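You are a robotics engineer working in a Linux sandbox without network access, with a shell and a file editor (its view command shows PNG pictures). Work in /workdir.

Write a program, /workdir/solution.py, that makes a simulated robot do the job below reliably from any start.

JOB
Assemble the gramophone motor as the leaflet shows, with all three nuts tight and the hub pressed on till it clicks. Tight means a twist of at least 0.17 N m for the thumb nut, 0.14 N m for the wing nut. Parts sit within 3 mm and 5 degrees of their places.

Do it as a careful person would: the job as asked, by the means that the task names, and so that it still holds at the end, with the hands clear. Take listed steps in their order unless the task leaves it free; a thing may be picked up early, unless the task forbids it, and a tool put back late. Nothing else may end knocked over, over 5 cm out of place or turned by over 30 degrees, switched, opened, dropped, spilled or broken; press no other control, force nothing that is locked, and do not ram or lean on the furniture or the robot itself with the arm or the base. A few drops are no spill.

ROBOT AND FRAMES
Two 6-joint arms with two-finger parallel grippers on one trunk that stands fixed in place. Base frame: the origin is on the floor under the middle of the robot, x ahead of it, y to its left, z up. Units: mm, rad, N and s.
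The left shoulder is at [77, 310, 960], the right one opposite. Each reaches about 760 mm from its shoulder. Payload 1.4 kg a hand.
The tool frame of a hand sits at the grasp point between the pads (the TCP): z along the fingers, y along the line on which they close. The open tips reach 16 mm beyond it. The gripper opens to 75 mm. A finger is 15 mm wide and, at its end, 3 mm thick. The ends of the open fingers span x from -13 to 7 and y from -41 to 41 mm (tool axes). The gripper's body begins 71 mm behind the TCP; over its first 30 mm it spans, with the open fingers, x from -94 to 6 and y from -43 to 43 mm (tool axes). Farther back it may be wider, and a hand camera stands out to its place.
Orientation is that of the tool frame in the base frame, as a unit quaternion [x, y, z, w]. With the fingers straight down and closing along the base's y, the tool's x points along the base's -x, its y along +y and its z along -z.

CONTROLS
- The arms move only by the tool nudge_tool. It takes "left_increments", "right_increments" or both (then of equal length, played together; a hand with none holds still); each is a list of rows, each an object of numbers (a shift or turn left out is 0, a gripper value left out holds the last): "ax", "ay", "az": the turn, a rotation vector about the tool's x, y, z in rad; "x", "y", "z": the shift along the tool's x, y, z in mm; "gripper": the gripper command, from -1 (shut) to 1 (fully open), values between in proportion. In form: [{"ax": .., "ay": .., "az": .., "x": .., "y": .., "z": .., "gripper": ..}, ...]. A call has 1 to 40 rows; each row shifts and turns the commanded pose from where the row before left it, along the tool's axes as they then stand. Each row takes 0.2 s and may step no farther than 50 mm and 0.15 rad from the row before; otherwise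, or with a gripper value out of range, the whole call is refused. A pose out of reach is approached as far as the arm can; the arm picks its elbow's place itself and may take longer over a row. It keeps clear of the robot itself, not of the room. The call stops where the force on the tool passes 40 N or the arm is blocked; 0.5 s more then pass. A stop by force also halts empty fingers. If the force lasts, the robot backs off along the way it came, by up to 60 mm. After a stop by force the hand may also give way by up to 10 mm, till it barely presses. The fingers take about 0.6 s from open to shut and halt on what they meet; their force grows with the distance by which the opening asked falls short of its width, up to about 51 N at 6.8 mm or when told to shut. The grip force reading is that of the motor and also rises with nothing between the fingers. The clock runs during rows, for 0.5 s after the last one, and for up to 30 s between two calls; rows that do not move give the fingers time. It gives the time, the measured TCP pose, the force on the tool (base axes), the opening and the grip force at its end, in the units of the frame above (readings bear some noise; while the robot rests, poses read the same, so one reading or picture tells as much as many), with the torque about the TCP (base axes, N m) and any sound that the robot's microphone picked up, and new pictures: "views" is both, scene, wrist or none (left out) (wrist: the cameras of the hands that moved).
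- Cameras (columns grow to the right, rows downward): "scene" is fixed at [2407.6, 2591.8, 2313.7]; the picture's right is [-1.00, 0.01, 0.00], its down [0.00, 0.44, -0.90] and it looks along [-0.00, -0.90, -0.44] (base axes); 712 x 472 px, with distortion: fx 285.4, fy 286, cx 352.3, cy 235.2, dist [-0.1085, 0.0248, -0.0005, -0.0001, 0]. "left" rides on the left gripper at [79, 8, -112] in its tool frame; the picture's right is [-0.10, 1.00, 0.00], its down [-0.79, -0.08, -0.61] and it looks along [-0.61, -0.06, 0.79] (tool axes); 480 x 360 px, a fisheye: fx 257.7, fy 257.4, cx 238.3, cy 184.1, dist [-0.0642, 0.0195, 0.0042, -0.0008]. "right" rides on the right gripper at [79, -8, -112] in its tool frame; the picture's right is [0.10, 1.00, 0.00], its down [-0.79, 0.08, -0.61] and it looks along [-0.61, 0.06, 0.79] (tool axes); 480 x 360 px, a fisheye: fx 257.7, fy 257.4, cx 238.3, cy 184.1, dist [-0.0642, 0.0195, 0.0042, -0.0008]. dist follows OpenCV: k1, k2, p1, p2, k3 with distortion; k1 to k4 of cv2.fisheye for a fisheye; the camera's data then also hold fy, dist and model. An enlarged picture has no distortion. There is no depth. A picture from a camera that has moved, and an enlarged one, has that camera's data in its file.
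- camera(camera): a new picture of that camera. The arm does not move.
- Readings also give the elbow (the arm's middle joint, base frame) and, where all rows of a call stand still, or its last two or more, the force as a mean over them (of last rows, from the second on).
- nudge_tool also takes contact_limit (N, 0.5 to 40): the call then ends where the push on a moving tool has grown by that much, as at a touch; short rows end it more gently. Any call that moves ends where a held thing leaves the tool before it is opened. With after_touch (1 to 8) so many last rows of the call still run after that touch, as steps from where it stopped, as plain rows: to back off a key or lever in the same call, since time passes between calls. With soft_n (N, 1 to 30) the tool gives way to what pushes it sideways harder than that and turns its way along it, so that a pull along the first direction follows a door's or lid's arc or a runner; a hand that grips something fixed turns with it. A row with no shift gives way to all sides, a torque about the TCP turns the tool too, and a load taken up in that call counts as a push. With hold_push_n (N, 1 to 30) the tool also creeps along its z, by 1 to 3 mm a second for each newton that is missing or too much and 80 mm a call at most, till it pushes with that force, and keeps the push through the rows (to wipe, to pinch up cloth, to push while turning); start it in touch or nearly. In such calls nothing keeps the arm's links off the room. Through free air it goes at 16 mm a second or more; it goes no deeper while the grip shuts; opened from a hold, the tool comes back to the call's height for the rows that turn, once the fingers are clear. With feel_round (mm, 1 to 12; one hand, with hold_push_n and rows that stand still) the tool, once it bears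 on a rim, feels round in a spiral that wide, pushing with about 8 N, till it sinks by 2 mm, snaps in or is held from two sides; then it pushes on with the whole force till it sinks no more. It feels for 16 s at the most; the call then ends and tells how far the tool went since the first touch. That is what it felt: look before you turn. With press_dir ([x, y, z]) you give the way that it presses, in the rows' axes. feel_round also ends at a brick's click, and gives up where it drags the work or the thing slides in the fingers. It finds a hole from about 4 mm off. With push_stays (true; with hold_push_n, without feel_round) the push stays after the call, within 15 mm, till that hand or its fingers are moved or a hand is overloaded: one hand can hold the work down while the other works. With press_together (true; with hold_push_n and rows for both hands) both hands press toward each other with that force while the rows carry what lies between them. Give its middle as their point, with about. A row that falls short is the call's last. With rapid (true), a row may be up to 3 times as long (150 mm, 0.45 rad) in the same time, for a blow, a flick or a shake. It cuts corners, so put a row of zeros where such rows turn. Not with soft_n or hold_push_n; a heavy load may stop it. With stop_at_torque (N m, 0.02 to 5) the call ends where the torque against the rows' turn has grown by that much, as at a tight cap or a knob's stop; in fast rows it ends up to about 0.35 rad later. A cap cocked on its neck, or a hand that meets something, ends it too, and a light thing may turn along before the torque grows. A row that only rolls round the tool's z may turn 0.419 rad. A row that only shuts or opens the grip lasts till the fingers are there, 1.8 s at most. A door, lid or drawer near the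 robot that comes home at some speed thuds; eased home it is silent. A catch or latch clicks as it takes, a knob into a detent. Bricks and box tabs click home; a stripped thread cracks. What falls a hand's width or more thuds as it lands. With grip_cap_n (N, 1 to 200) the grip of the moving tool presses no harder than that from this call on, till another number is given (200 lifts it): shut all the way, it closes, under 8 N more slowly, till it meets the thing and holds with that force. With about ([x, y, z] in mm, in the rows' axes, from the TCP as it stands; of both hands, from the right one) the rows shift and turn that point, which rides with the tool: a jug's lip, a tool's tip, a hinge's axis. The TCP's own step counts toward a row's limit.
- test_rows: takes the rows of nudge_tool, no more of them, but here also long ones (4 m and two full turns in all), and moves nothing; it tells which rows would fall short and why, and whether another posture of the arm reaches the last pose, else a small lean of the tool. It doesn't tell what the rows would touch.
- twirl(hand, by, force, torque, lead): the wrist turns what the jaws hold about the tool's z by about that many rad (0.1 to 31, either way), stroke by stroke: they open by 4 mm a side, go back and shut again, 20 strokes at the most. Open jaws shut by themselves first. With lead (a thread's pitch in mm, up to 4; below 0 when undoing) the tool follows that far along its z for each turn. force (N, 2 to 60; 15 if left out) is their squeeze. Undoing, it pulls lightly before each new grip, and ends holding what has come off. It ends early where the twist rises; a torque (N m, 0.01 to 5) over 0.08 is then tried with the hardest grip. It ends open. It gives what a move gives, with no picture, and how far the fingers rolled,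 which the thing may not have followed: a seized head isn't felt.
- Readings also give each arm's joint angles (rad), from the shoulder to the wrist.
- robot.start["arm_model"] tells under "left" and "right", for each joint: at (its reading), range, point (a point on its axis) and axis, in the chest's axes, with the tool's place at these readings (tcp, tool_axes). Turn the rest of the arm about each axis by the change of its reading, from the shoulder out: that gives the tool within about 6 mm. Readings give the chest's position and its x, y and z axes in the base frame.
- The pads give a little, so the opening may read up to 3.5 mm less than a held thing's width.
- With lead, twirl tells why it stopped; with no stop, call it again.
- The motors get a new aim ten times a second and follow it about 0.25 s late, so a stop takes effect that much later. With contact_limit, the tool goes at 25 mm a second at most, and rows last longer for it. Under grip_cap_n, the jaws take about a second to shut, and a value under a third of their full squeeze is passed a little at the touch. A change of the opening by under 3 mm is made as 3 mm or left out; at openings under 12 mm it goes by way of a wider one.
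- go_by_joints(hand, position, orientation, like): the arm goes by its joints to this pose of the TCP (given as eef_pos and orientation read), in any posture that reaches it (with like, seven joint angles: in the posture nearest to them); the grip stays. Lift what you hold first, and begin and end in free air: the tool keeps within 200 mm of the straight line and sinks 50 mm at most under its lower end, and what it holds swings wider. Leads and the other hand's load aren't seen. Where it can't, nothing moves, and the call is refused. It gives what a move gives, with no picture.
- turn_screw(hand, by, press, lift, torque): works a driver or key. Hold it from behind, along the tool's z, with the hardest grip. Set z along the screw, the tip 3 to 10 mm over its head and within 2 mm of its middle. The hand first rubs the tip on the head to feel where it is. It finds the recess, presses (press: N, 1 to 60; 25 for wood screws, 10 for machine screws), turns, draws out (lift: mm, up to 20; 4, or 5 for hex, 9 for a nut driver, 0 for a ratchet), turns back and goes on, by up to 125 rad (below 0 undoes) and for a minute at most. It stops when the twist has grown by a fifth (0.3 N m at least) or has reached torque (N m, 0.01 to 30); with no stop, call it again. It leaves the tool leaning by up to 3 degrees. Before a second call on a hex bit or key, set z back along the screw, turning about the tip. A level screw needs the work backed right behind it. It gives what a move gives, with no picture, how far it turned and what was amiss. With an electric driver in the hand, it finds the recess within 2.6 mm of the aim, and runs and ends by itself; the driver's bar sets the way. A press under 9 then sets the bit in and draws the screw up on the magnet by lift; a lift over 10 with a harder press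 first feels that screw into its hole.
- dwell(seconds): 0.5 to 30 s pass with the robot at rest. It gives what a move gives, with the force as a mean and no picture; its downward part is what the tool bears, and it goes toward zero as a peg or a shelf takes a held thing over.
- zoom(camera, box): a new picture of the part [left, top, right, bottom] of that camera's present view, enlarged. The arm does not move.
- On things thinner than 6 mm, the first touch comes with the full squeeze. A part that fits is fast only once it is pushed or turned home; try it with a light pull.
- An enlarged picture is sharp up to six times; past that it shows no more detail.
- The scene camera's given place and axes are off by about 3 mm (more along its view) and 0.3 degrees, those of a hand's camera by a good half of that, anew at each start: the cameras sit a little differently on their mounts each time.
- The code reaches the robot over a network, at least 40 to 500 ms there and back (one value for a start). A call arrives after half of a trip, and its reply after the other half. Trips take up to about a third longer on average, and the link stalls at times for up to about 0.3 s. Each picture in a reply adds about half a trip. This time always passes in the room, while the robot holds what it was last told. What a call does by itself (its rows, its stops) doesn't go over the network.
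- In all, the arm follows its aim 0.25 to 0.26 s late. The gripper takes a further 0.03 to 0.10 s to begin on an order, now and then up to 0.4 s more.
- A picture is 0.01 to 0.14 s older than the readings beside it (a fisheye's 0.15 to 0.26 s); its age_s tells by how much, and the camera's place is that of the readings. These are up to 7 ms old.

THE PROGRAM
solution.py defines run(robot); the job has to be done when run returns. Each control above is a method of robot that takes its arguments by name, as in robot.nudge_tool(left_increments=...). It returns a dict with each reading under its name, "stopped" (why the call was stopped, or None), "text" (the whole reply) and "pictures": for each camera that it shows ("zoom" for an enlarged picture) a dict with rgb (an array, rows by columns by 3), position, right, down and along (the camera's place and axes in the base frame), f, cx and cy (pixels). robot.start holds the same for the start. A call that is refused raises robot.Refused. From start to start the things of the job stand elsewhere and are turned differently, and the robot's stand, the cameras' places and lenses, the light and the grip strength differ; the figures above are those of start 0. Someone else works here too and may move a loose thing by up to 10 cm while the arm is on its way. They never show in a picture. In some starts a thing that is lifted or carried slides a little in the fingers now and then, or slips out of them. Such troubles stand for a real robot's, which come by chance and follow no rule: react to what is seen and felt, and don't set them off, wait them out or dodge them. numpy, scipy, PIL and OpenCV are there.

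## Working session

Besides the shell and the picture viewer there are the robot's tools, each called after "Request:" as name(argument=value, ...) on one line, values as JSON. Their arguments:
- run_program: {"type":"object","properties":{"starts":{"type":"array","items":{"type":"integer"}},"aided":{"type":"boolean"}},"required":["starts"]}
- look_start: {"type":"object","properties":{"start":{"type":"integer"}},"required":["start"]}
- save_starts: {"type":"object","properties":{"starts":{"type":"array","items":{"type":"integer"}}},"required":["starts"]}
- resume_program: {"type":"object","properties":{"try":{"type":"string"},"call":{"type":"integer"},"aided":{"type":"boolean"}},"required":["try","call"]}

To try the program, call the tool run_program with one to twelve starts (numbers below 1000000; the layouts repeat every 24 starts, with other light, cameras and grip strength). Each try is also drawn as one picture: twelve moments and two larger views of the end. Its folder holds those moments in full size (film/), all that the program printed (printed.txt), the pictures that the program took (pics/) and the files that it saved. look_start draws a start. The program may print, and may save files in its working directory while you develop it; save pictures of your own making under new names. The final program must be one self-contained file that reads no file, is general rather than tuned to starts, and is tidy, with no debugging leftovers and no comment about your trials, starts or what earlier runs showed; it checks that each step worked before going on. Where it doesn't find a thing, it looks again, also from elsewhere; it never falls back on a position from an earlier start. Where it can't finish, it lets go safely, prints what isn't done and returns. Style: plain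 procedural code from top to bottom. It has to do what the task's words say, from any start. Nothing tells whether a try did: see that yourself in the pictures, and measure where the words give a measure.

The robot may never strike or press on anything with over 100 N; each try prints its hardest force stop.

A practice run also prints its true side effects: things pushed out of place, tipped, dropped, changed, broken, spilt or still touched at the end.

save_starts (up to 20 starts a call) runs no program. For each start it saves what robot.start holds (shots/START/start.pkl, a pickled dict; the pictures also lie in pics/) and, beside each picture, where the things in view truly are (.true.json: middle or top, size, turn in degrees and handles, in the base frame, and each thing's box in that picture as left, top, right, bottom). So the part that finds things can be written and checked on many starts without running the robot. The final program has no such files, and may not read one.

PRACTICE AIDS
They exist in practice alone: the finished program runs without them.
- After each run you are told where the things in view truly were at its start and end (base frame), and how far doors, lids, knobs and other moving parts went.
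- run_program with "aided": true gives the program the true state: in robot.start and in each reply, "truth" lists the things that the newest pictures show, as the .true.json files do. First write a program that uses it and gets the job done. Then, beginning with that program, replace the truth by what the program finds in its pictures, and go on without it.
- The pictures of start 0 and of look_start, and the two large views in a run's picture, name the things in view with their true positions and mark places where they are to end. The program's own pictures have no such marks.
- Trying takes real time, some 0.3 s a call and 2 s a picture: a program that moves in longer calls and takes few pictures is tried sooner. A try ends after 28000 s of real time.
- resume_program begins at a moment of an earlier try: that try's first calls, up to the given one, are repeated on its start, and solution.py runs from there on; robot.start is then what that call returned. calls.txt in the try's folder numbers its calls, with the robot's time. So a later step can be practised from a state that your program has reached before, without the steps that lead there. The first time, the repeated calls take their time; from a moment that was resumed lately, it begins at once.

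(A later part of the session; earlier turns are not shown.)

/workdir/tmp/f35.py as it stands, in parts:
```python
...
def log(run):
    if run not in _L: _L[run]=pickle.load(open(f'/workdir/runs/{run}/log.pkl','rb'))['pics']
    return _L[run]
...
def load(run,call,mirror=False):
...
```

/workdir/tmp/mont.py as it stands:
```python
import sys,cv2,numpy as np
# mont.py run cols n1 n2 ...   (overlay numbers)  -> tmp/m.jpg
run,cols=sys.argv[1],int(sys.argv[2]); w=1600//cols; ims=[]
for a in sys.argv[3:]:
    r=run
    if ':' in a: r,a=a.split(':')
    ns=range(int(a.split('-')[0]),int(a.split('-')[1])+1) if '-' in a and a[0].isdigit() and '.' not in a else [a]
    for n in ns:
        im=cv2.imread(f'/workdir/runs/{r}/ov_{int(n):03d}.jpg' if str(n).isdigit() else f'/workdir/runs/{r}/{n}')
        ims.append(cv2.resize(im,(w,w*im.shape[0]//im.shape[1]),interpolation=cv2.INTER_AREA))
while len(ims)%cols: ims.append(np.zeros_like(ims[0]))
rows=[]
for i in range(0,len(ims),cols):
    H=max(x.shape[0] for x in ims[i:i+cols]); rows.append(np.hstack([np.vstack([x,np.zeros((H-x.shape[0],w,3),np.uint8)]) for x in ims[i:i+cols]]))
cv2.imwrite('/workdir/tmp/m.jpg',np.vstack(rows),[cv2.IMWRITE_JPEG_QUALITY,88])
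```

View /workdir/tmp/m.jpg

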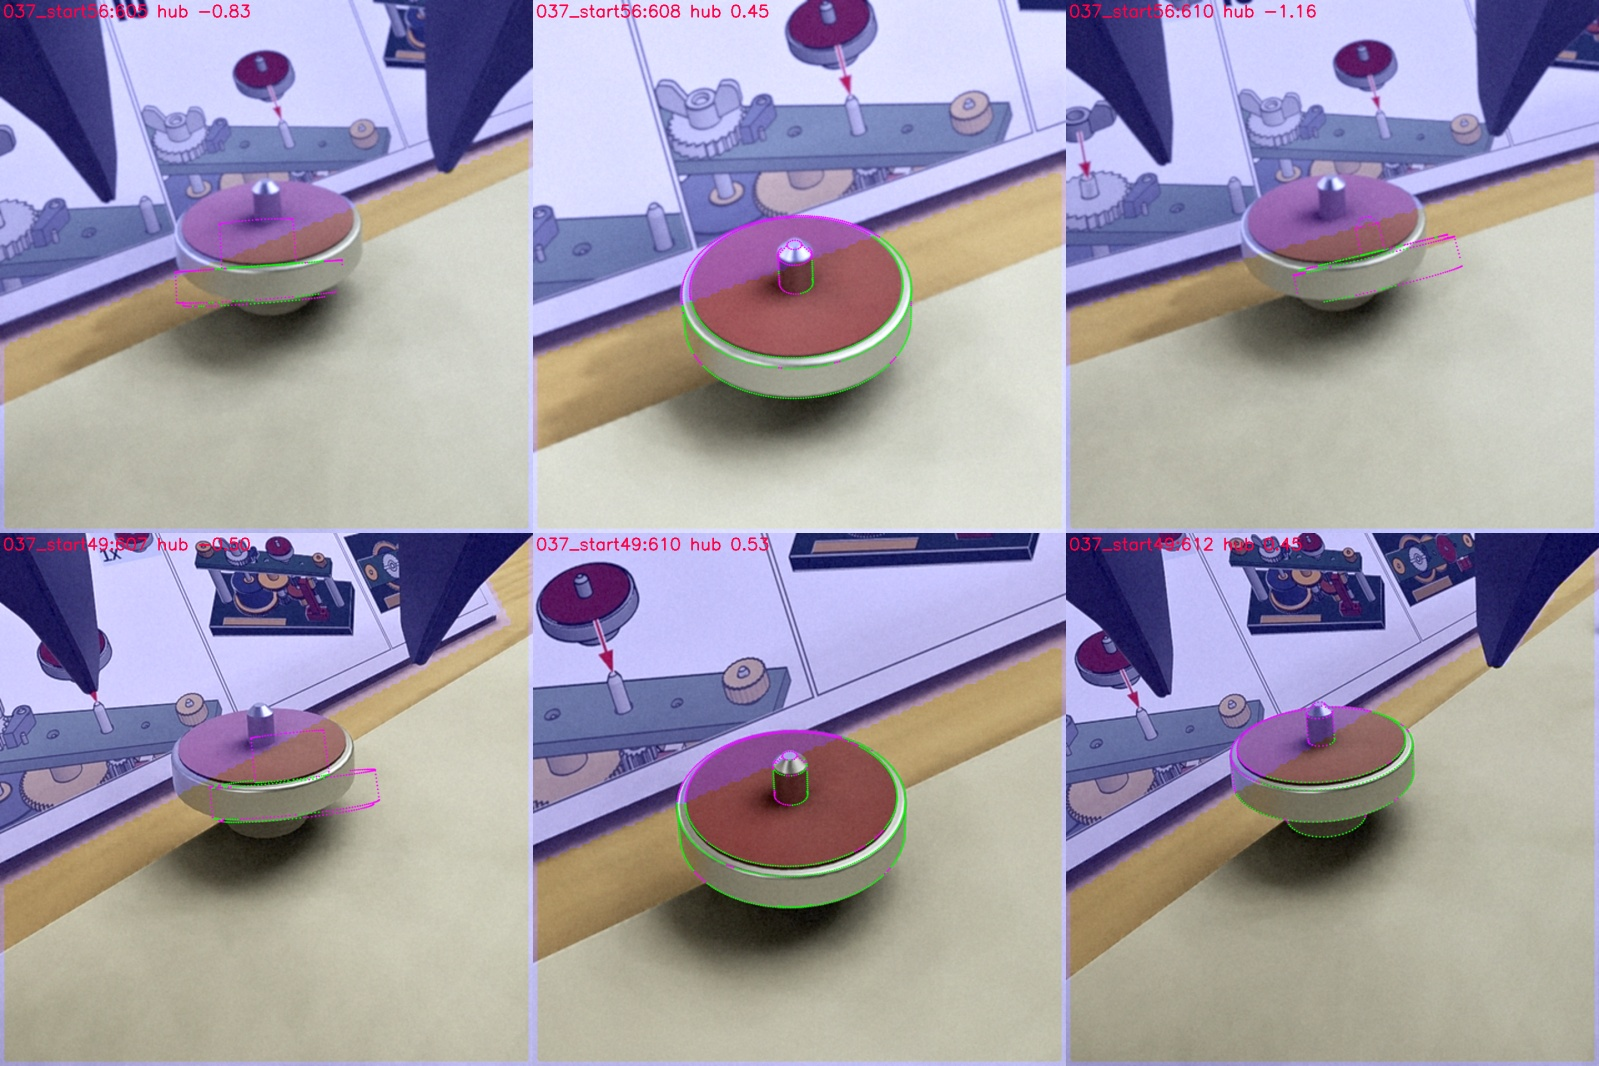

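```bash
cd /workdir && grep -n "PLAN pawl" runs/037_start54/printed.txt | head -3 | cut -c1-220; tmp/f 037_start54 418 432 230; echo; tmp/f 037_start55 437 446 230; echo; tmp/f 037_start57 427 450 230
```

```text
390:[418 t=796 r=2627/2286] PLAN pawl NONE [-158.7   -1.2   -6.7] head 103 tilt 89 TRUE [-154.   -2.   -9.] d [ 5. -1. -2.] yaw -77.0 tilt 90
393:[421 t=812 r=2653/2304] PLAN pawl NONE [-156.3    0.9   -7.6] head 103 tilt 90 TRUE [-154.   -2.   -9.] d [ 2. -3. -1.] yaw -77.0 tilt 90
399:[426 t=831 r=2691/2330] PLAN pawl NONE [-166.5   10.5   -7.6] head 103 tilt 91 TRUE [-154.   -2.   -9.] d [ 13. -12.  -1.] yaw -77.0 tilt 90
[418 t=796] ov131 HEIGHT right thumb nut -0.4 score 0.50 [0.6 -100. 92.5] head -34 tilt 0 TRUE [0. -100. 93.] d [-1. 0. 1.] yaw 20.0 tilt 0
[418 t=796] checkpoint right thumb nut
[418 t=796] PLAN pawl NONE [-158.7 -1.2 -6.7] head 103 tilt 89 TRUE [-154. -2. -9.] d [5. -1. -2.] yaw -77.0 tilt 90
[420 t=812] travel left miss [-0.8 -1.9 1.6 -0.2 -0.1 0.1] gap 75.1 
[421 t=812] ov132 identify left ['pawl'] [-158.75 -1.2 -6.67] -> True (pawl merit 0.70 score 0.74 [-156.3 0.9 -7.6] head 103 tilt 90 TRUE [-154. -2. -9.] d [2. -3. -1.] yaw -77.0 tilt 90)
[421 t=812] PLAN pawl NONE [-156.3 0.9 -7.6] head 103 tilt 90 TRUE [-154. -2. -9.] d [2. -3. -1.] yaw -77.0 tilt 90
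[421 t=812] RAKE pawl [-156.3 0.9 -7.6] head 103 tilt 90 TRUE [-154. -2. -9.] d [2. -3. -1.] yaw -77.0 tilt 90
[421 t=812] drag plan ('left', array([-10.61, 10.61, 0. ]), np.float64(0.21955832166856332), array([0., 0., -1.]), array([-0.65, 0.76, 0. ]))
[422 t=823] travel left miss [1.2 -2.2 3.9 -0.8 -0.4 -0.4] gap 0.0 
[423 t=823] ov133 identify left ['pawl'] [-156.33 0.9 -7.1 ] -> True (pawl merit 0.67 score 0.76 [-155.9 -0.1 -7.6] head 103 tilt 91 TRUE [-154. -2. -9.] d [2. -2. -1.] yaw -77.0 tilt 90)
[426 t=831] dragged [-166.5 10.5 -7.6] head 103 tilt 91 TRUE [-154. -2. -9.] d [13. -12. -1.] yaw -77.0 tilt 90
[426 t=831] PLAN pawl NONE [-166.5 10.5 -7.6] head 103 tilt 91 TRUE [-154. -2. -9.] d [13. -12. -1.] yaw -77.0 tilt 90
[427 t=841] travel left miss [0.2 -0.4 0.6 -0.2 0. -0.3] gap 75.1 
[428 t=841] ov134 identify left ['pawl'] [-166.5 10.46 -7.61] -> True (pawl merit 0.70 score 0.80 [-156.2 1.7 -7.7] head -77 tilt 90 TRUE [-154. -2. -9.] d [2. -4. -1.] yaw -77.0 tilt 90)
[428 t=841] PLAN pawl NONE [-156.2 1.7 -7.7] head -77 tilt 90 TRUE [-154. -2. -9.] d [2. -4. -1.] yaw -77.0 tilt 90
[428 t=841] RAKE pawl [-156.2 1.7 -7.7] head -77 tilt 90 TRUE [-154. -2. -9.] d [2. -4. -1.] yaw -77.0 tilt 90
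[428 t=841] drag plan ('left', array([-10.61, 10.61, 0. ]), np.float64(0.21587412304820355), array([0., 0., -1.]), array([-0.65, 0.76, 0. ]))
[429 t=852] travel left miss [1.1 0.2 3.2 -0.4 -0.2 0.1] gap 0.0 
[430 t=852] ov135 identify left ['pawl'] [-156.19 1.72 -7.71] -> True (pawl merit 0.66 score 0.76 [-154.5 1.1 -7.8] head 103 tilt 91 TRUE [-154. -2. -9.] d [0. -3. -1.] yaw -77.0 tilt 90)
[430 t=852] dragged [-154.5 1.1 -7.8] head 103 tilt 91 TRUE [-154. -2. -9.] d [0. -3. -1.] yaw -77.0 tilt 90
[430 t=852] PLAN pawl NONE [-154.5 1.1 -7.8] head 103 tilt 91 TRUE [-154. -2. -9.] d [0. -3. -1.] yaw -77.0 tilt 90
[431 t=856] travel left miss [-0.7 -0.2 0.1 -0.2 0.5 0.3] gap 75.1 
[432 t=856] ov136 identify left ['pawl'] [-154.48 1.08 -7.78] -> True (pawl merit 0.34 score 0.61 [-157.4 3.5 1.2] head -83 tilt 99 TRUE [-154. -2. -9.] d [3. -5. -10.] yaw -77.0 tilt 90)
[432 t=856] PLAN pawl NONE [-157.4 3.5 1.2] head -83 tilt 99 TRUE [-154. -2. -9.] d [3. -5. -10.] yaw -77.0 tilt 90
[432 t=856] RAKE pawl [-157.4 3.5 1.2] head -83 tilt 99 TRUE [-154. -2. -9.] d [3. -5. -10.] yaw -77.0 tilt 90
[432 t=856] drag plan ('left', array([-10.61, 10.61, 0. ]), np.float64(0.21657344453292798), array([0., 0., -1.]), array([-0.65, 0.76, 0. ]))

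[437 t=808] ov134 HEIGHT right thumb nut 0.2 score 0.50 [-0.4 -100.6 93.1] head -38 tilt 0 TRUE [-1. -100. 93.] d [-1. 1. -0.] yaw -6.0 tilt 0
[437 t=808] checkpoint right thumb nut
[437 t=808] PLAN pawl NONE [-152.1 56.9 -8.4] head 79 tilt 90 TRUE [-149. 54. -7.] d [3. -3. 1.] yaw 81.0 tilt 90
[439 t=816] travel left miss [-5.3 -2.4 5.8 -0.2 0.2 0.1] gap 74.9 
[440 t=816] ov135 identify left ['pawl'] [-152.08 56.91 -8.42] -> True (pawl merit 0.57 score 0.64 [-152.1 55.8 -8.9] head -99 tilt 89 TRUE [-149. 54. -7.] d [3. -2. 2.] yaw 81.0 tilt 90)
[440 t=816] PLAN pawl NONE [-152.1 55.8 -8.9] head -99 tilt 89 TRUE [-149. 54. -7.] d [3. -2. 2.] yaw 81.0 tilt 90
[440 t=816] RAKE pawl [-152.1 55.8 -8.9] head -99 tilt 89 TRUE [-149. 54. -7.] d [3. -2. 2.] yaw 81.0 tilt 90
[440 t=816] drag plan ('left', array([-15., 0., 0.]), np.float64(0.20872219993962363), array([0., 0., -1.]), array([-0.66, 0.75, 0. ]))
[441 t=820] travel left miss [-3.2 -3.2 7.5 -0.8 -0.9 -0.2] gap 0.0 
[442 t=820] ov136 identify left ['pawl'] [-152.14 55.81 -7.43] -> True (pawl merit 0.61 score 0.67 [-151.4 54. -8.6] head -99 tilt 90 TRUE [-149. 54. -7.] d [2. 0. 2.] yaw 81.0 tilt 90)
[445 t=828] dragged [-166.4 54. -8.6] head -99 tilt 90 TRUE [-149. 54. -7.] d [17. 0. 2.] yaw 81.0 tilt 90
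[445 t=828] PLAN pawl NONE [-166.4 54. -8.6] head -99 tilt 90 TRUE [-149. 54. -7.] d [17. 0. 2.] yaw 81.0 tilt 90
[446 t=837] travel left miss [-4.5 -1.7 4.9 -0.3 -0.1 -0.5] gap 74.9 

[427 t=880] ov141 HEIGHT pawl -1.0 score 0.57 [4.1 24.6 90. ] head 169 tilt 0 TRUE [4. 23. 91.] d [-0. -2. 1.] yaw -88.0 tilt 0
[427 t=880] checkpoint pawl
[427 t=880] PLAN ratchet NONE [284.8 309.6 -6. ] head -158 tilt 1 TRUE [280. 305. -8.] d [-5. -5. -2.] yaw 108.0 tilt 0
[429 t=890] travel left miss [-0.8 -1. -1.7 -0.1 -0. -0.1] gap 75.0 
[430 t=890] ov142 identify left ['ratchet'] [284.84 309.64 -6.03] -> False (ratchet merit -0.78 score 0.23 [283.5 274.8 9.4] head -173 tilt 159 TRUE [335. 259. -8.] d [51. -16. -17.] yaw 107.0 tilt 0)
[430 t=890] FIND ratchet [284.84 309.64 -6.03]
[431 t=894] travel left miss [-0.8 -0. 4.6 -0. -0.1 -0.5] gap 75.0 
[432 t=894] ov143 spots [(316, 270), (156, 108), (198, 218), (158, 396)]
[433 t=894] ov144 identify left ['ratchet'] [316. 270. 0.] -> True (ratchet merit 0.33 score 0.37 [341.1 260.9 -6. ] head -1 tilt 1 TRUE [335. 259. -8.] d [-6. -2. -2.] yaw 107.0 tilt 0)
[434 t=894] ov145 identify left ['ratchet'] [156. 108. 0.] -> False 
[435 t=894] ov146 identify left ['ratchet'] [198. 218. 0.] -> False (ratchet merit -0.17 score 0.28 [207.1 236. 5.5] head 146 tilt 40 TRUE [335. 259. -8.] d [128. 23. -14.] yaw 107.0 tilt 0)
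[436 t=894] ov147 identify left ['ratchet'] [158. 396. 0.] -> False (ratchet merit -0.32 score 0.28 [170.1 388.4 24. ] head -167 tilt 135 TRUE [335. 259. -8.] d [165. -129. -32.] yaw 107.0 tilt 0)
[437 t=906] travel left miss [83.4 -14.4 0.9 0.2 0.1 -0. ] gap 75.0 
[438 t=906] ov148 identify left ['ratchet'] [341.05 260.91 -5.98] -> True (ratchet merit 0.40 score 0.45 [341.3 259.6 -6.1] head -1 tilt 1 TRUE [335. 259. -8.] d [-6. -1. -2.] yaw 107.0 tilt 0)
[438 t=906] PLAN ratchet NONE [341.3 259.6 -6.1] head -1 tilt 1 TRUE [335. 259. -8.] d [-6. -1. -2.] yaw 107.0 tilt 0
[438 t=906] RAKE ratchet [341.3 259.6 -6.1] head -1 tilt 1 TRUE [335. 259. -8.] d [-6. -1. -2.] yaw 107.0 tilt 0
[438 t=906] drag plan None
[438 t=906] PLAN wing nut left cost 5.0 leans 44 -45 from [-114.89 -142.18 8.12] to SEAT
[439 t=920] travel left miss [-2.4 -0.2 3.7 -0.3 -0.5 -0.5] gap 62.1 
[440 t=920] ov149 identify left ['wing nut'] [-114.89 -142.18 8.12] -> True (wing nut merit 0.50 score 0.57 [-110.4 -141.6 8.5] head 58 tilt 90 TRUE [-110. -140. 8.] d [0. 2. -1.] yaw -125.0 tilt 90)
[440 t=920] took wing nut False gap 62.1 grip force 0.0
[440 t=920] PLAN wing nut right cost 12.1 leans 9 16 from [-110.42 -141.63 8. ] to [-99. 43.5 7.9] head 51 tilt 90 
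[442 t=934] travel right miss [-0.7 -0.8 -1.6 0.2 0.1 0.1] gap 31.2 
[443 t=934] ov150 identify right ['wing nut'] [-110.42 -141.63 8. ] -> True (wing nut merit 0.48 score 0.53 [-112.2 -141.1 7.2] head 56 tilt 90 TRUE [-110. -140. 8.] d [2. 1. 1.] yaw -125.0 tilt 90)
[445 t=940] ov151 refit right wing nut score 0.55/448 moved [-0.1 0.6 0.6 -0.4 0.1 -0.1] [-112.3 -140.4 7.8] head 56 tilt 90 TRUE [-110. -140. 8.] d [2. 0. 0.] yaw -125.0 tilt 90
[446 t=941] steer drop 0.0 miss [-0.1 0.2 -0.9 -0.2 0.2 0.3] z 26.8 slack 0.7 Fz 0.1
[448 t=945] took wing nut True gap 11.1 grip force 56.5
[449 t=947] travel right miss [1.2 -0.1 0.9 0.1 -0. -0.1] gap 11.1 weight 0.3
[450 t=947] ov152 held wing nut True score 0.58 moved [-0. 0.1 0. 0.9 0.1 0.3] gap 11.1 [-100. 43.5 42.1] head 55 tilt 91 TRUE [-99. 43. 42.] d [1. -0. -0.] yaw -129.0 tilt 89
```

```bash
cd /workdir && for r in 61 63 68 55; do echo == $r; grep -n -B3 -A8 "FIND " runs/037_start$r/printed.txt | sed 's/ r=[0-9/]*//; s/  */ /g' | cut -c1-210 | head -42; done
```

```text
== 61
391-[423 t=753] PLAN ratchet left cost 3.4 leans 35 35 from [137.95 60.41 4.17] to SEAT
392-[425 t=762] travel left miss [-2.3 -0.8 2.7 -0.2 0.1 -0.5] gap 57.8 
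393-[426 t=762] ov135 identify left ['ratchet'] [137.95 60.41 4.17] -> False 
394:[426 t=762] FIND ratchet [137.95 60.41 4.17]
395-[427 t=766] travel left miss [-2.1 0.4 7.2 0.2 -0.1 -0.1] gap 74.8 
396-[428 t=766] ov136 spots [(102, 10), (72, -162), (56, 110), (168, 308), (134, -162), (182, 146), (58, 80), (-50, -144)]
397-[429 t=766] ov137 identify left ['ratchet'] [102. 10. 0.] -> True (ratchet merit 0.51 score 0.53 [96.8 15.2 4.4] head -0 tilt 0 TRUE [96. 17. 4.] d [-1. 2. -0.] yaw 112.0 tilt 0)
398-[429 t=766] took ratchet False gap 74.8 grip force 0.1
399-[429 t=766] PLAN ratchet right cost 3.4 leans 35 35 from [96.82 15.24 4.37] to SEAT
400-[431 t=775] travel right miss [-0.1 0.8 0.5 0.2 0.1 0.4] gap 57.2 
401-[432 t=775] ov138 identify right ['ratchet'] [96.82 15.24 4.37] -> True (ratchet merit 0.48 score 0.49 [95.6 18.7 5.1] head 83 tilt 0 TRUE [96. 17. 4.] d [ 0. -2. -1.] yaw 112.0 tilt 0)
402-[434 t=779] ov139 refit right ratchet score 0.51/702 moved [-0.9 -0.9 1.2 0.2 -0.1 0.6] [94.7 17.8 6.3] head 80 tilt 0 TRUE [96. 17. 4.] d [ 1. -1. -2.] yaw 112.0 tilt 0
== 63
294-[323 t=550] PLAN right thumb nut right cost 0.5 leans 5 5 from [ -36.56 -201.43 6.88] to SEAT
295-[325 t=559] travel right miss [-1.5 -1. -1.3 0.1 0.3 0.2] gap 43.1 
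296-[326 t=559] ov110 identify right ['right thumb nut'] [ -36.56 -201.43 6.88] -> False 
297:[326 t=559] FIND right thumb nut [ -36.56 -201.43 6.88]
298-[327 t=562] travel right miss [-2.6 -1.4 -0.7 0.4 0.4 0.3] gap 75.0 
299-[328 t=562] ov111 spots [(-80, -152), (-52, -116), (52, -114), (4, -154)]
300-[329 t=562] ov112 identify right ['right thumb nut'] [ -80. -152. 0.] -> True (right thumb nut merit 0.65 score 0.65 [ -79.1 -149.5 7.9] head -0 tilt 0 TRUE [ -76. -148. 7.] d [ 3. 1. -1.] yaw 4.0 tilt 0)
301-[329 t=562] took right thumb nut False gap 75.0 grip force 0.1
302-[329 t=562] PLAN right thumb nut right cost 0.6 leans 5 5 from [ -79.06 -149.46 6.89] to SEAT
303-[330 t=566] travel right miss [-2.7 -2. -1.6 0.1 0.6 0.2] gap 43.0 
304-[331 t=566] ov113 identify right ['right thumb nut'] [ -79.06 -149.46 6.89] -> True (right thumb nut merit 0.67 score 0.67 [ -78.4 -148.9 7.4] head -30 tilt 0 TRUE [ -76. -148. 7.] d [ 2. 1. -0.] yaw 4.0 ti
305-[333 t=568] ov114 refit right right thumb nut score 0.55/252 moved [ 0.1 -1.3 0.3 -0. -0.1 1.2] [ -78.2 -150.2 7.7] head -30 tilt 1 TRUE [ -76. -148. 7.] d [ 2. 2. -1.] yaw 4.0 tilt 0
== 68
297-[322 t=520] PLAN right thumb nut right cost 0.7 leans 5 5 from [-141.36 27.96 3.87] to SEAT
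298-[324 t=528] travel right miss [ 2.1 -0. -0.7 -0.1 -0.2 -0.2] gap 43.0 
299-[325 t=528] ov107 identify right ['right thumb nut'] [-141.36 27.96 3.87] -> True (right thumb nut merit 0.15 score 0.20 [-147.5 2.4 2.5] head -136 tilt 72 TRUE [-103. 81. 7.] d [44. 79. 5.] yaw -61.0 tilt 
300:[325 t=528] FIND right thumb nut [-141.36 27.96 3.87]
301-[326 t=531] travel right miss [ 1.2 -2.1 1.4 -0.2 -0.1 -0.1] gap 74.9 
302-[327 t=531] ov108 spots [(-78, 112), (50, -150), (-46, -124), (0, -162)]
303-[328 t=531] ov109 identify right ['right thumb nut'] [-78. 112. 0.] -> True (right thumb nut merit 0.60 score 0.60 [-86.3 105. 6.7] head 0 tilt 0 TRUE [-85. 107. 7.] d [1. 2. 0.] yaw -61.0 tilt 0)
304-[328 t=531] took right thumb nut False gap 74.9 grip force 0.0
305-[328 t=531] PLAN right thumb nut right cost 0.8 leans 10 10 from [-86.35 104.96 6.67] to SEAT
306-[329 t=535] travel right miss [0.4 0.2 0.5 0. 0.3 0.3] gap 43.0 
307-[330 t=535] ov110 identify right ['right thumb nut'] [-86.35 104.96 6.67] -> True (right thumb nut merit 0.63 score 0.63 [-86.4 107.4 6.7] head 89 tilt 0 TRUE [-85. 107. 7.] d [ 1. -0. 0.] yaw -61.0 tilt 0)
308-[332 t=538] ov111 refit right right thumb nut score 0.56/252 moved [ 0.6 -0.4 1.2 0.2 0. 0.3] [-85.8 107. 7.9] head 88 tilt 0 TRUE [-85. 107. 7.] d [ 1. -0. -1.] yaw -61.0 tilt 0
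== 55
305-[334 t=612] steer drop 0.0 miss [-2.2 -0.2 -1.4 0. 0. -0.2] z 21.4 slack 3.6 Fz 0.8
306-[335 t=613] steer drop 0.0 miss [-0.5 0.1 0.5 0. -0.2 0.2] z 19.4 slack 2.8 Fz 1.2
307-[337 t=614] STOPPED stopped in row 7 (right hand): the held thing left the tool; the commanded pose is now the measured one
308:[340 t=620] FIND right thumb nut [ -52.83 -248.32 51.81]
309-[341 t=622] travel right miss [-0.7 -1. -0.6 -0. 0.1 -0.3] gap 74.9 
310-[342 t=622] ov113 spots [(-90, -262), (-152, 30), (-52, -110)]
311-[343 t=622] ov114 identify right ['right thumb nut'] [ -90. -262. 0.] -> True (right thumb nut merit 0.72 score 0.78 [ -89.9 -263. 4.4] head -74 tilt 180 TRUE [ -87. -262. 7.] d [3. 1. 3.] yaw -10.0 tilt 18
312-[343 t=622] AFTER SLIP right thumb nut False
313-[343 t=622] PLAN right thumb nut right cost 12.7 leans 50 -35 from [ -89.94 -263.04 6.93] to [ -85.5 -229.5 11.8] head 117 tilt 90 
314-[344 t=628] travel right miss [-0.8 -0.5 -0.2 0.1 0.2 0. ] gap 43.0 
315-[345 t=628] ov115 identify right ['right thumb nut'] [ -89.94 -263.04 6.93] -> False (right thumb nut merit 0.10 score 0.36 [ -66.3 -258.2 3.7] head -176 tilt 180 TRUE [ -87. -262. 7.] d [-21. -4. 3.] yaw -
316:[345 t=628] FIND right thumb nut [ -89.94 -263.04 6.93]
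317-[346 t=633] travel right miss [ 1.3 -0.3 -2. -0.2 0.2 0. ] gap 74.9 
318-[347 t=633] ov116 spots [(-88, -262), (-50, -112), (-154, 30)]
319-[348 t=633] ov117 identify right ['right thumb nut'] [ -88. -262. 0.] -> True (right thumb nut merit 0.65 score 0.69 [ -90.3 -262. 7.6] head -74 tilt 180 TRUE [ -87. -262. 7.] d [ 3. 0. -1.] yaw -10.0 tilt 
320-[348 t=633] took right thumb nut False gap 74.9 grip force 0.1
321-[348 t=633] PLAN right thumb nut right cost 12.6 leans 50 -35 from [ -90.26 -262.03 7.14] to [ -85.5 -229.5 11.8] head 117 tilt 90 
322-[349 t=639] travel right miss [ 0.6 -0.6 -0.3 0.1 0.1 -0.2] gap 43.0 
323-[350 t=639] ov118 identify right ['right thumb nut'] [ -90.26 -262.03 7.14] -> True (right thumb nut merit 0.49 score 0.59 [ -88. -262.7 9.1] head 166 tilt 180 TRUE [ -87. -262. 7.] d [ 1. 1. -2.] yaw -10.0
324-[352 t=642] ov119 refit right right thumb nut score 0.58/331 moved [ 1.3 -1.8 0.5 -0.1 -0. -0.2] [ -86.7 -264.5 9.7] head 161 tilt 180 TRUE [ -87. -262. 7.] d [-0. 2. -3.] yaw -10.0 tilt 180
```

```bash
cd /workdir && cat > tmp/dr.py <<'E'
exec(open('/workdir/tmp/f35.py').read())
run=sys.argv[1]; a,b=int(sys.argv[2]),int(sys.argv[3])
L=pickle.load(open(f'/workdir/runs/{run}/log.pkl','rb'))
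for m in L['moves']:
    if a<=m['call']<=b:
        h='left' if 'left_increments' in m['args'] else 'right'
        r=m['rep']; rows=m['args'][h+'_increments']
        print(m['call'],h,len(rows),np.round(np.sum([[x[k] for k in 'xyz'] for x in rows],0),1),r[h+'_eef_pos'],r[h+'_ft_force'],r[h+'_finger_gap'],r.get('stopped'))
E
python3 tmp/dr.py 037_start54 420 440;  python3 tmp/dr.py 037_start55 439 452; python3 tmp/mont.py 037_start54 3 132 133 135 037_start55:135 037_start55:136 037_start55:137
```

```text
420 left 13 [-139.3 -422.3  181.7] [312.2, 7.4, 822.7] [-5.8, 4.3, 0.6] 75.1 None
422 left 5 [ 0.4 -1.1 11.4] [307.4, 7.7, 809.2] [-0.7, 1.0, -0.5] 0.0 None
424 left 10 [ 2.  -0.4 51.1] [309.0, 4.6, 767.4] [-0.9, 0.1, 3.4] 0.0 None
425 left 4 [14.8 -1.  -0.6] [306.7, 6.5, 767.5] [1.5, -2.0, 1.7] 0.0 None
426 left 7 [-16.1   1.  -44.9] [305.7, 8.7, 802.6] [0.1, 0.4, -0.4] 0.0 None
427 left 6 [ 10.1  -4.3 -11.1] [297.7, 12.1, 818.2] [-1.7, 3.4, -0.4] 75.1 None
429 left 5 [-7.7  7.8  5.1] [307.0, 8.8, 809.9] [0.5, -2.4, -1.8] 0.0 None
431 left 5 [ -4.6   3.2 -21.7] [316.5, 8.2, 834.2] [-2.2, 3.2, 0.3] 75.1 None
433 left 5 [ 7.5 -2.1 10.8] [307.2, 11.7, 821.3] [-0.2, -0.5, -2.0] 0.0 None
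435 left 6 [-9.1 -3.3  4.7] [308.5, 2.3, 816.5] [-4.2, 5.2, 0.9] 74.5 None
437 left 5 [6.  2.7 6.8] [307.3, 9.5, 809.0] [2.1, -2.8, -0.5] 0.0 None
439 left 5 [ -4.2   2.8 -21.8] [314.7, 7.7, 832.8] [-5.1, 5.4, -0.6] 74.9 None
439 left 12 [ -98.7 -411.   181. ] [320.8, 14.4, 826.3] [2.3, -1.7, -0.3] 74.9 None
441 left 6 [ 2.2 -2.  20. ] [312.7, 16.2, 804.5] [1.0, -0.3, -0.2] 0.0 None
443 left 10 [ 2.6  0.5 51.5] [314.4, 12.8, 767.9] [1.6, -0.9, 6.7] 0.0 None
444 left 4 [ 10.9 -10.5  -0.5] [311.8, 11.8, 767.9] [2.8, -0.6, 6.9] 0.0 None
445 left 7 [-16.8  12.2 -46.3] [315.6, 16.3, 796.6] [0.3, -0.8, -0.8] 0.0 None
446 left 6 [  6.4 -18.4 -10.8] [297.3, 7.5, 813.1] [-3.9, 5.9, 0.7] 74.9 None
448 left 6 [-2.4 18.1  6.5] [313.8, 16.5, 804.0] [-3.1, 2.8, 0.0] 0.0 None
450 left 10 [ 3.1  1.4 51.9] [315.8, 13.7, 767.5] [0.6, -1.5, 7.5] 0.0 None
451 left 4 [ 10.9 -10.5  -0.5] [312.8, 12.0, 767.9] [3.3, -1.2, 7.8] 0.0 None
452 left 8 [-17.7  12.2 -47.1] [316.0, 15.6, 798.7] [-0.3, 0.1, -0.3] 0.0 None
```

View /workdir/tmp/m.jpg

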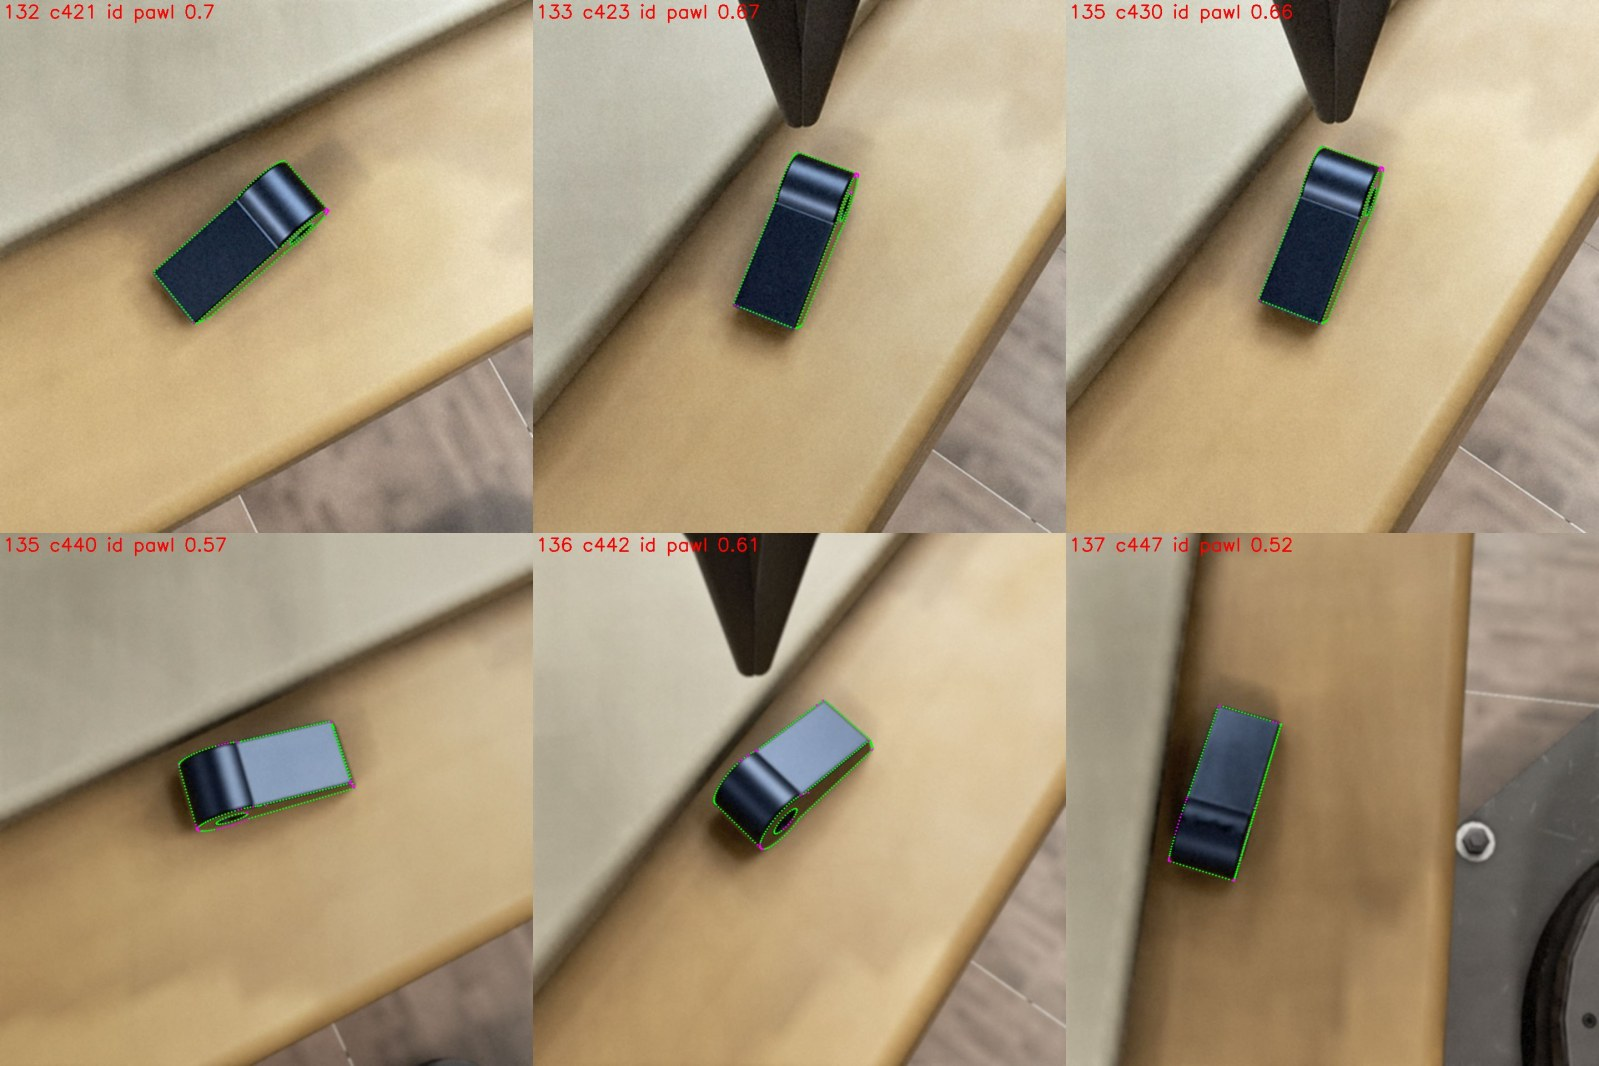

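```bash
cd /workdir && cat tmp/dev.py; ls runs/037_start54/*.pkl; cat tmp/plan2.py
```

```text
import sys,pickle,time,json,glob
for _f in sorted(glob.glob('/workdir/src/[1-8][0-9]_*.py')): exec(compile(open(_f).read(),_f,'exec'))
np.set_printoptions(precision=2,suppress=True,linewidth=200)
def cam_pose(p):
    u,_,vt=np.linalg.svd(np.array([p['right'],p['down'],p['along']],float).T); return pose(u@vt,p['position'])
def rpose(r,h): return pose(Rotation.from_quat(r[h+'_orientation']).as_matrix(),r[h+'_eef_pos'])
def pview(p,cam=None): return make_view(p['rgb'],p['f'],(p['cx'],p['cy']),cam_pose(p) if cam is None else cam)
def sheet(ims,cols,out,w=None):
    w=w or ims[0].shape[1]
    ims=[cv2.resize(np.ascontiguousarray(i),(w,w*i.shape[0]//i.shape[1]),interpolation=cv2.INTER_AREA) for i in ims]
    H=max(i.shape[0] for i in ims); ims=[np.vstack([i,np.zeros((H-i.shape[0],w,3),np.uint8)]) for i in ims]
    while len(ims)%cols: ims.append(np.zeros_like(ims[0]))
    cv2.imwrite(out,np.vstack([np.hstack(ims[i:i+cols]) for i in range(0,len(ims),cols)]))
def draw(view,items,k=2,text='',gamma=0.75,blockers=()):
    im=cv2.resize((255*(view.rgb[:,:,::-1]/255.)**gamma).astype(np.uint8),None,fx=k,fy=k,interpolation=cv2.INTER_CUBIC)
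    for i,(m,T) in enumerate(items):
        e=outline(view,m,T,[o for j,o in enumerate(items) if j!=i]+list(blockers),spacing=4)
        if not len(e): continue
        uv=in_picture(view,e,T)[0]; w=matches(view,e,T,1.3)[2]
        for p,ww in zip(uv,w): cv2.circle(im,tuple(np.round(((p+0.5)*k-0.5)*8).astype(int)),8,(0,255,0) if ww>0.3 else (255,0,255),-1,cv2.LINE_AA,3)
    im=np.ascontiguousarray(im[::-1,::-1]); cv2.putText(im,text,(5,30),0,1,(0,0,255),2); return im
def bundle(build,g,free,views,Ts,widths=(5,4,3,2,1.5,1.3,1.3),gs=1.0,spread=(3,3,3,.03,.03,.03),group=None,blockers=None,pivots=None):
    """geometry fit; Ts are poses per group"""
    global steps_along
    g=dict(g); g0=dict(g); group=group or list(range(len(views))); T0=list(Ts); Ts=list(Ts); nf=len(free); orig=steps_along
    for width in widths:
        rec=[]
        def record(L): rec.append(orig(L)); return rec[-1]
        steps_along=record; m=build(g); ms=[]
        for k in free:
            it=iter(rec); steps_along=lambda L: next(it); ms.append(build({**g,k:g[k]+0.01}))
        steps_along=orig
        m.edges[:,TOOTH]=np.arange(len(m.edges))
        H=np.zeros((nf+6*len(Ts),)*2); b=np.zeros(len(H)); sc=[]
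        for i,v in enumerate(views):
            T=Ts[group[i]]; e=outline(v,m,T,blockers[i] if blockers else ())
            if len(e)<5: continue
            idx=e[:,TOOTH].astype(int); slope,r,w=matches(v,e,T,width); sc.append(w.mean()); w=w*e[:,CREASE]/(width+.5)**2
            J=np.zeros((len(e),len(H))); radial=unit(e[:,POINT]-m.edges[idx,POINT])
            for j,mm in enumerate(ms):
                d=mm.edges[idx,POINT]-m.edges[idx,POINT]+radial*(abs(mm.edges[idx,LIMB])-abs(m.edges[idx,LIMB]))[:,None]
                J[:,j]=((d@T[:3,:3].T)*slope).sum(1)/0.01
            piv=T0[group[i]][:3,3] if pivots is None else pivots[group[i]]
            J[:,nf+6*group[i]:nf+6*group[i]+6]=np.c_[slope,np.cross(apply(T,e[:,POINT])-piv,slope)]
            H+=J.T@(J*w[:,None]); b+=J.T@(w*r)
        W=np.r_[np.full(nf,1/gs**2),np.tile(1/np.square(spread),len(Ts))]
        P=[T0[i][:3,3] if pivots is None else pivots[i] for i in range(len(Ts))]
        b-=W*np.concatenate([[g[k]-g0[k] for k in free]]+[untwist(T@inv(t0),p) for T,t0,p in zip(Ts,T0,P)])
        H+=np.diag(W); x=np.linalg.solve(H,b)
        for j,k in enumerate(free): g[k]+=x[j]
        Ts=[twist(x[nf+6*i:nf+6*i+6],P[i])@T for i,T in enumerate(Ts)]
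    sd=np.sqrt(np.diag(np.linalg.inv(H)))
    print(' '.join(f'{k}={g[k]:.2f}({sd[j]:.2f})' for j,k in enumerate(free)),'score',np.round(np.mean(sc),2))
    return g,Ts
def undist(p,f=600,c=(240,240),n=480):
    u,v=np.meshgrid(np.arange(n),np.arange(n)); P=np.stack([(u-c[0])/f,(v-c[1])/f,np.ones_like(u)],-1).reshape(1,-1,3)
    K=np.array([[p['f'],0,p['cx']],[0,p['fy'],p['cy']],[0,0,1]])
    uv=cv2.fisheye.projectPoints(P,np.zeros(3),np.zeros(3),K,np.array(p['dist'][:4],float))[0].reshape(n,n,2).astype(np.float32)
    return dict(p,rgb=cv2.remap(p['rgb'],uv,None,cv2.INTER_CUBIC),f=f,cx=c[0],cy=c[1])
runs/037_start54/log.pkl
runs/037_start54/state_0019_cal_left.pkl
runs/037_start54/state_0042_cal_right.pkl
runs/037_start54/state_0074_survey.pkl
runs/037_start54/state_0099_barrel.pkl
runs/037_start54/state_0120_spindle.pkl
runs/037_start54/state_0142_second_wheel.pkl
runs/037_start54/state_0172_governor.pkl
runs/037_start54/state_0214_brake.pkl
runs/037_start54/state_0251_left_pillar.pkl
runs/037_start54/state_0277_right_pillar.pkl
runs/037_start54/state_0303_bridge.pkl
runs/037_start54/state_0363_left_thumb_nut.pkl
runs/037_start54/state_0418_right_thumb_nut.pkl
runs/037_start54/state_0508_ratchet.pkl
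runs/037_start54/state_0656_wing_nut.pkl
runs/037_start54/state_0683_hub.pkl
exec(open('/workdir/tmp/dev.py').read())
S=pickle.load(open('/workdir/runs/009_start1/state_0038_cal.pkl','rb'))
PEGS={'left pillar':(-40,60),'right pillar':(-40,0),'second wheel':(40,75),'governor':(40,-5),'spindle':(40,-75),'brake':(-35,-65)}
NAMES={'spring barrel':'barrel','pawl':'pawl','ratchet wheel':'ratchet','wing nut':'wing nut','turntable hub':'hub','motor bridge':'bridge'}
def setup(s):
    vars(job).update(pickle.loads(pickle.dumps(S)))
    T=json.load(open(f'/workdir/shots/{s}/pics/000_left.true.json'))['things']
    Y0=[t for t in T if t['name']=='motor bridge'][0]['centre'][1]-268; O=np.array([465,Y0,752])
    job.first_guess=shift(0,-35-Y0,0)@job.first_guess; job.sights=[]; job.bases={h:arm_base(h,estimate(h)) for h in HANDS}
    job.things={'bed':SimpleNamespace(solid=make_bed(),pose=np.eye(4),fixed=True),'board':SimpleNamespace(solid=make_board(),pose=np.eye(4),fixed=False)}
    job.things.update(make_parts()); job.things.update(make_stands()); job.stands=list(make_stands())
    job.things['leaflet'].pose=shift(205,0,-12)
    for n,P in (('peg board',shift(65,-260,0)),('bridge rest',shift(10,268,0))):
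        job.things[n].pose=P
        for k,U in job.things[n].load.items(): job.things[k].pose=P@U
    nuts=sorted([t for t in T if t['name']=='thumb nut'],key=lambda t:-t['centre'][1])
    for t in T:
        n=NAMES.get(t['name']) or (['left thumb nut','right thumb nut'][nuts.index(t)] if t in nuts else None)
        if not n: continue
        th=job.things[n]; tilt=t['tilt']*DEG; c=np.array(t['centre'])-O
        if n=='wing nut': R=spin((t['yaw']+90)*DEG)@pose(rot([0,tilt,0]))
        elif n=='pawl': R=spin((t['yaw']-90)*DEG)@pose(rot([tilt,0,0]))
        elif n=='bridge': R=np.eye(4)
        else: R=pose(rot([0,tilt*np.sign(c[0]),0]))
        if n=='wing nut' and c[2]<5 and abs(t['tilt']-90)<12:
            span=R[:3,1]*np.sign(R[0,1]); R=pose(rot(unit(np.cross(span,UP))*np.arcsin((c[2]+10)/21)))@R; tilt=0
        R=pose(p=c-middle_of(th.solid,R))@R
        if n!='bridge': R=shift(0,0,-clearance(relief([(make_board(),np.eye(4))],0),apply(R,np.vstack([corners_of(th.solid),th.solid.edges[::3,POINT]*[.9,.9,1]])))if tilt else 0)@R
        th.pose=R
    return Y0
if __name__=='__main__':
  for s in map(int,sys.argv[1:]):
    Y0=setup(s); out=[]; t=time.time()
    for n in make_parts():
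        th=job.things[n]; txt=n.replace('left ','L').replace('right ','R')[:6]
        for k in range(5):
            mv=plan_move(n)
            if mv is None:
                th.pose=on_floor(n,th.pose); p=plan_drag(n)
                if p is None: txt+=' NONE'; break
                txt+=f' DRAG{p.hand[0]}{p.cost:.1f}{p.way[:2].round()}slant{angle_between(p.tool[:3,2],-UP)/DEG:.0f}'; th.pose=pose(p=p.way)@th.pose; continue
            lean=lambda T: round(np.degrees(np.arctan2(-(T@mv.grip)[2,0],-(T@mv.grip)[2,2])))
            txt+=f' {mv.hand[0]}{mv.cost:.1f}w{mv.width:.0f}({lean(mv.start)},{lean(mv.goal)})' if (mv.cost>2.5 or k) else ''
            if mv.rest is None: break
            th.pose=mv.rest
        if ' ' in txt[6:] or '(' in txt or 'NONE' in txt: out.append(txt)
        th.pose=th.seat; th.fixed=True
        if th.thread:
            p=plan_turning(n); out.append(f'turn {p.hand[0]}{p.reach/DEG:.0f}/{angle_between(p.middle[:3,2],-UP)/DEG:.0f}/{(p.worth-(p.reach-angle_between(p.middle[:3,2],-UP))/10)/DEG:.1f}')
    print(s,Y0,f'{time.time()-t:.0f}s',' | '.join(out),flush=True)
```

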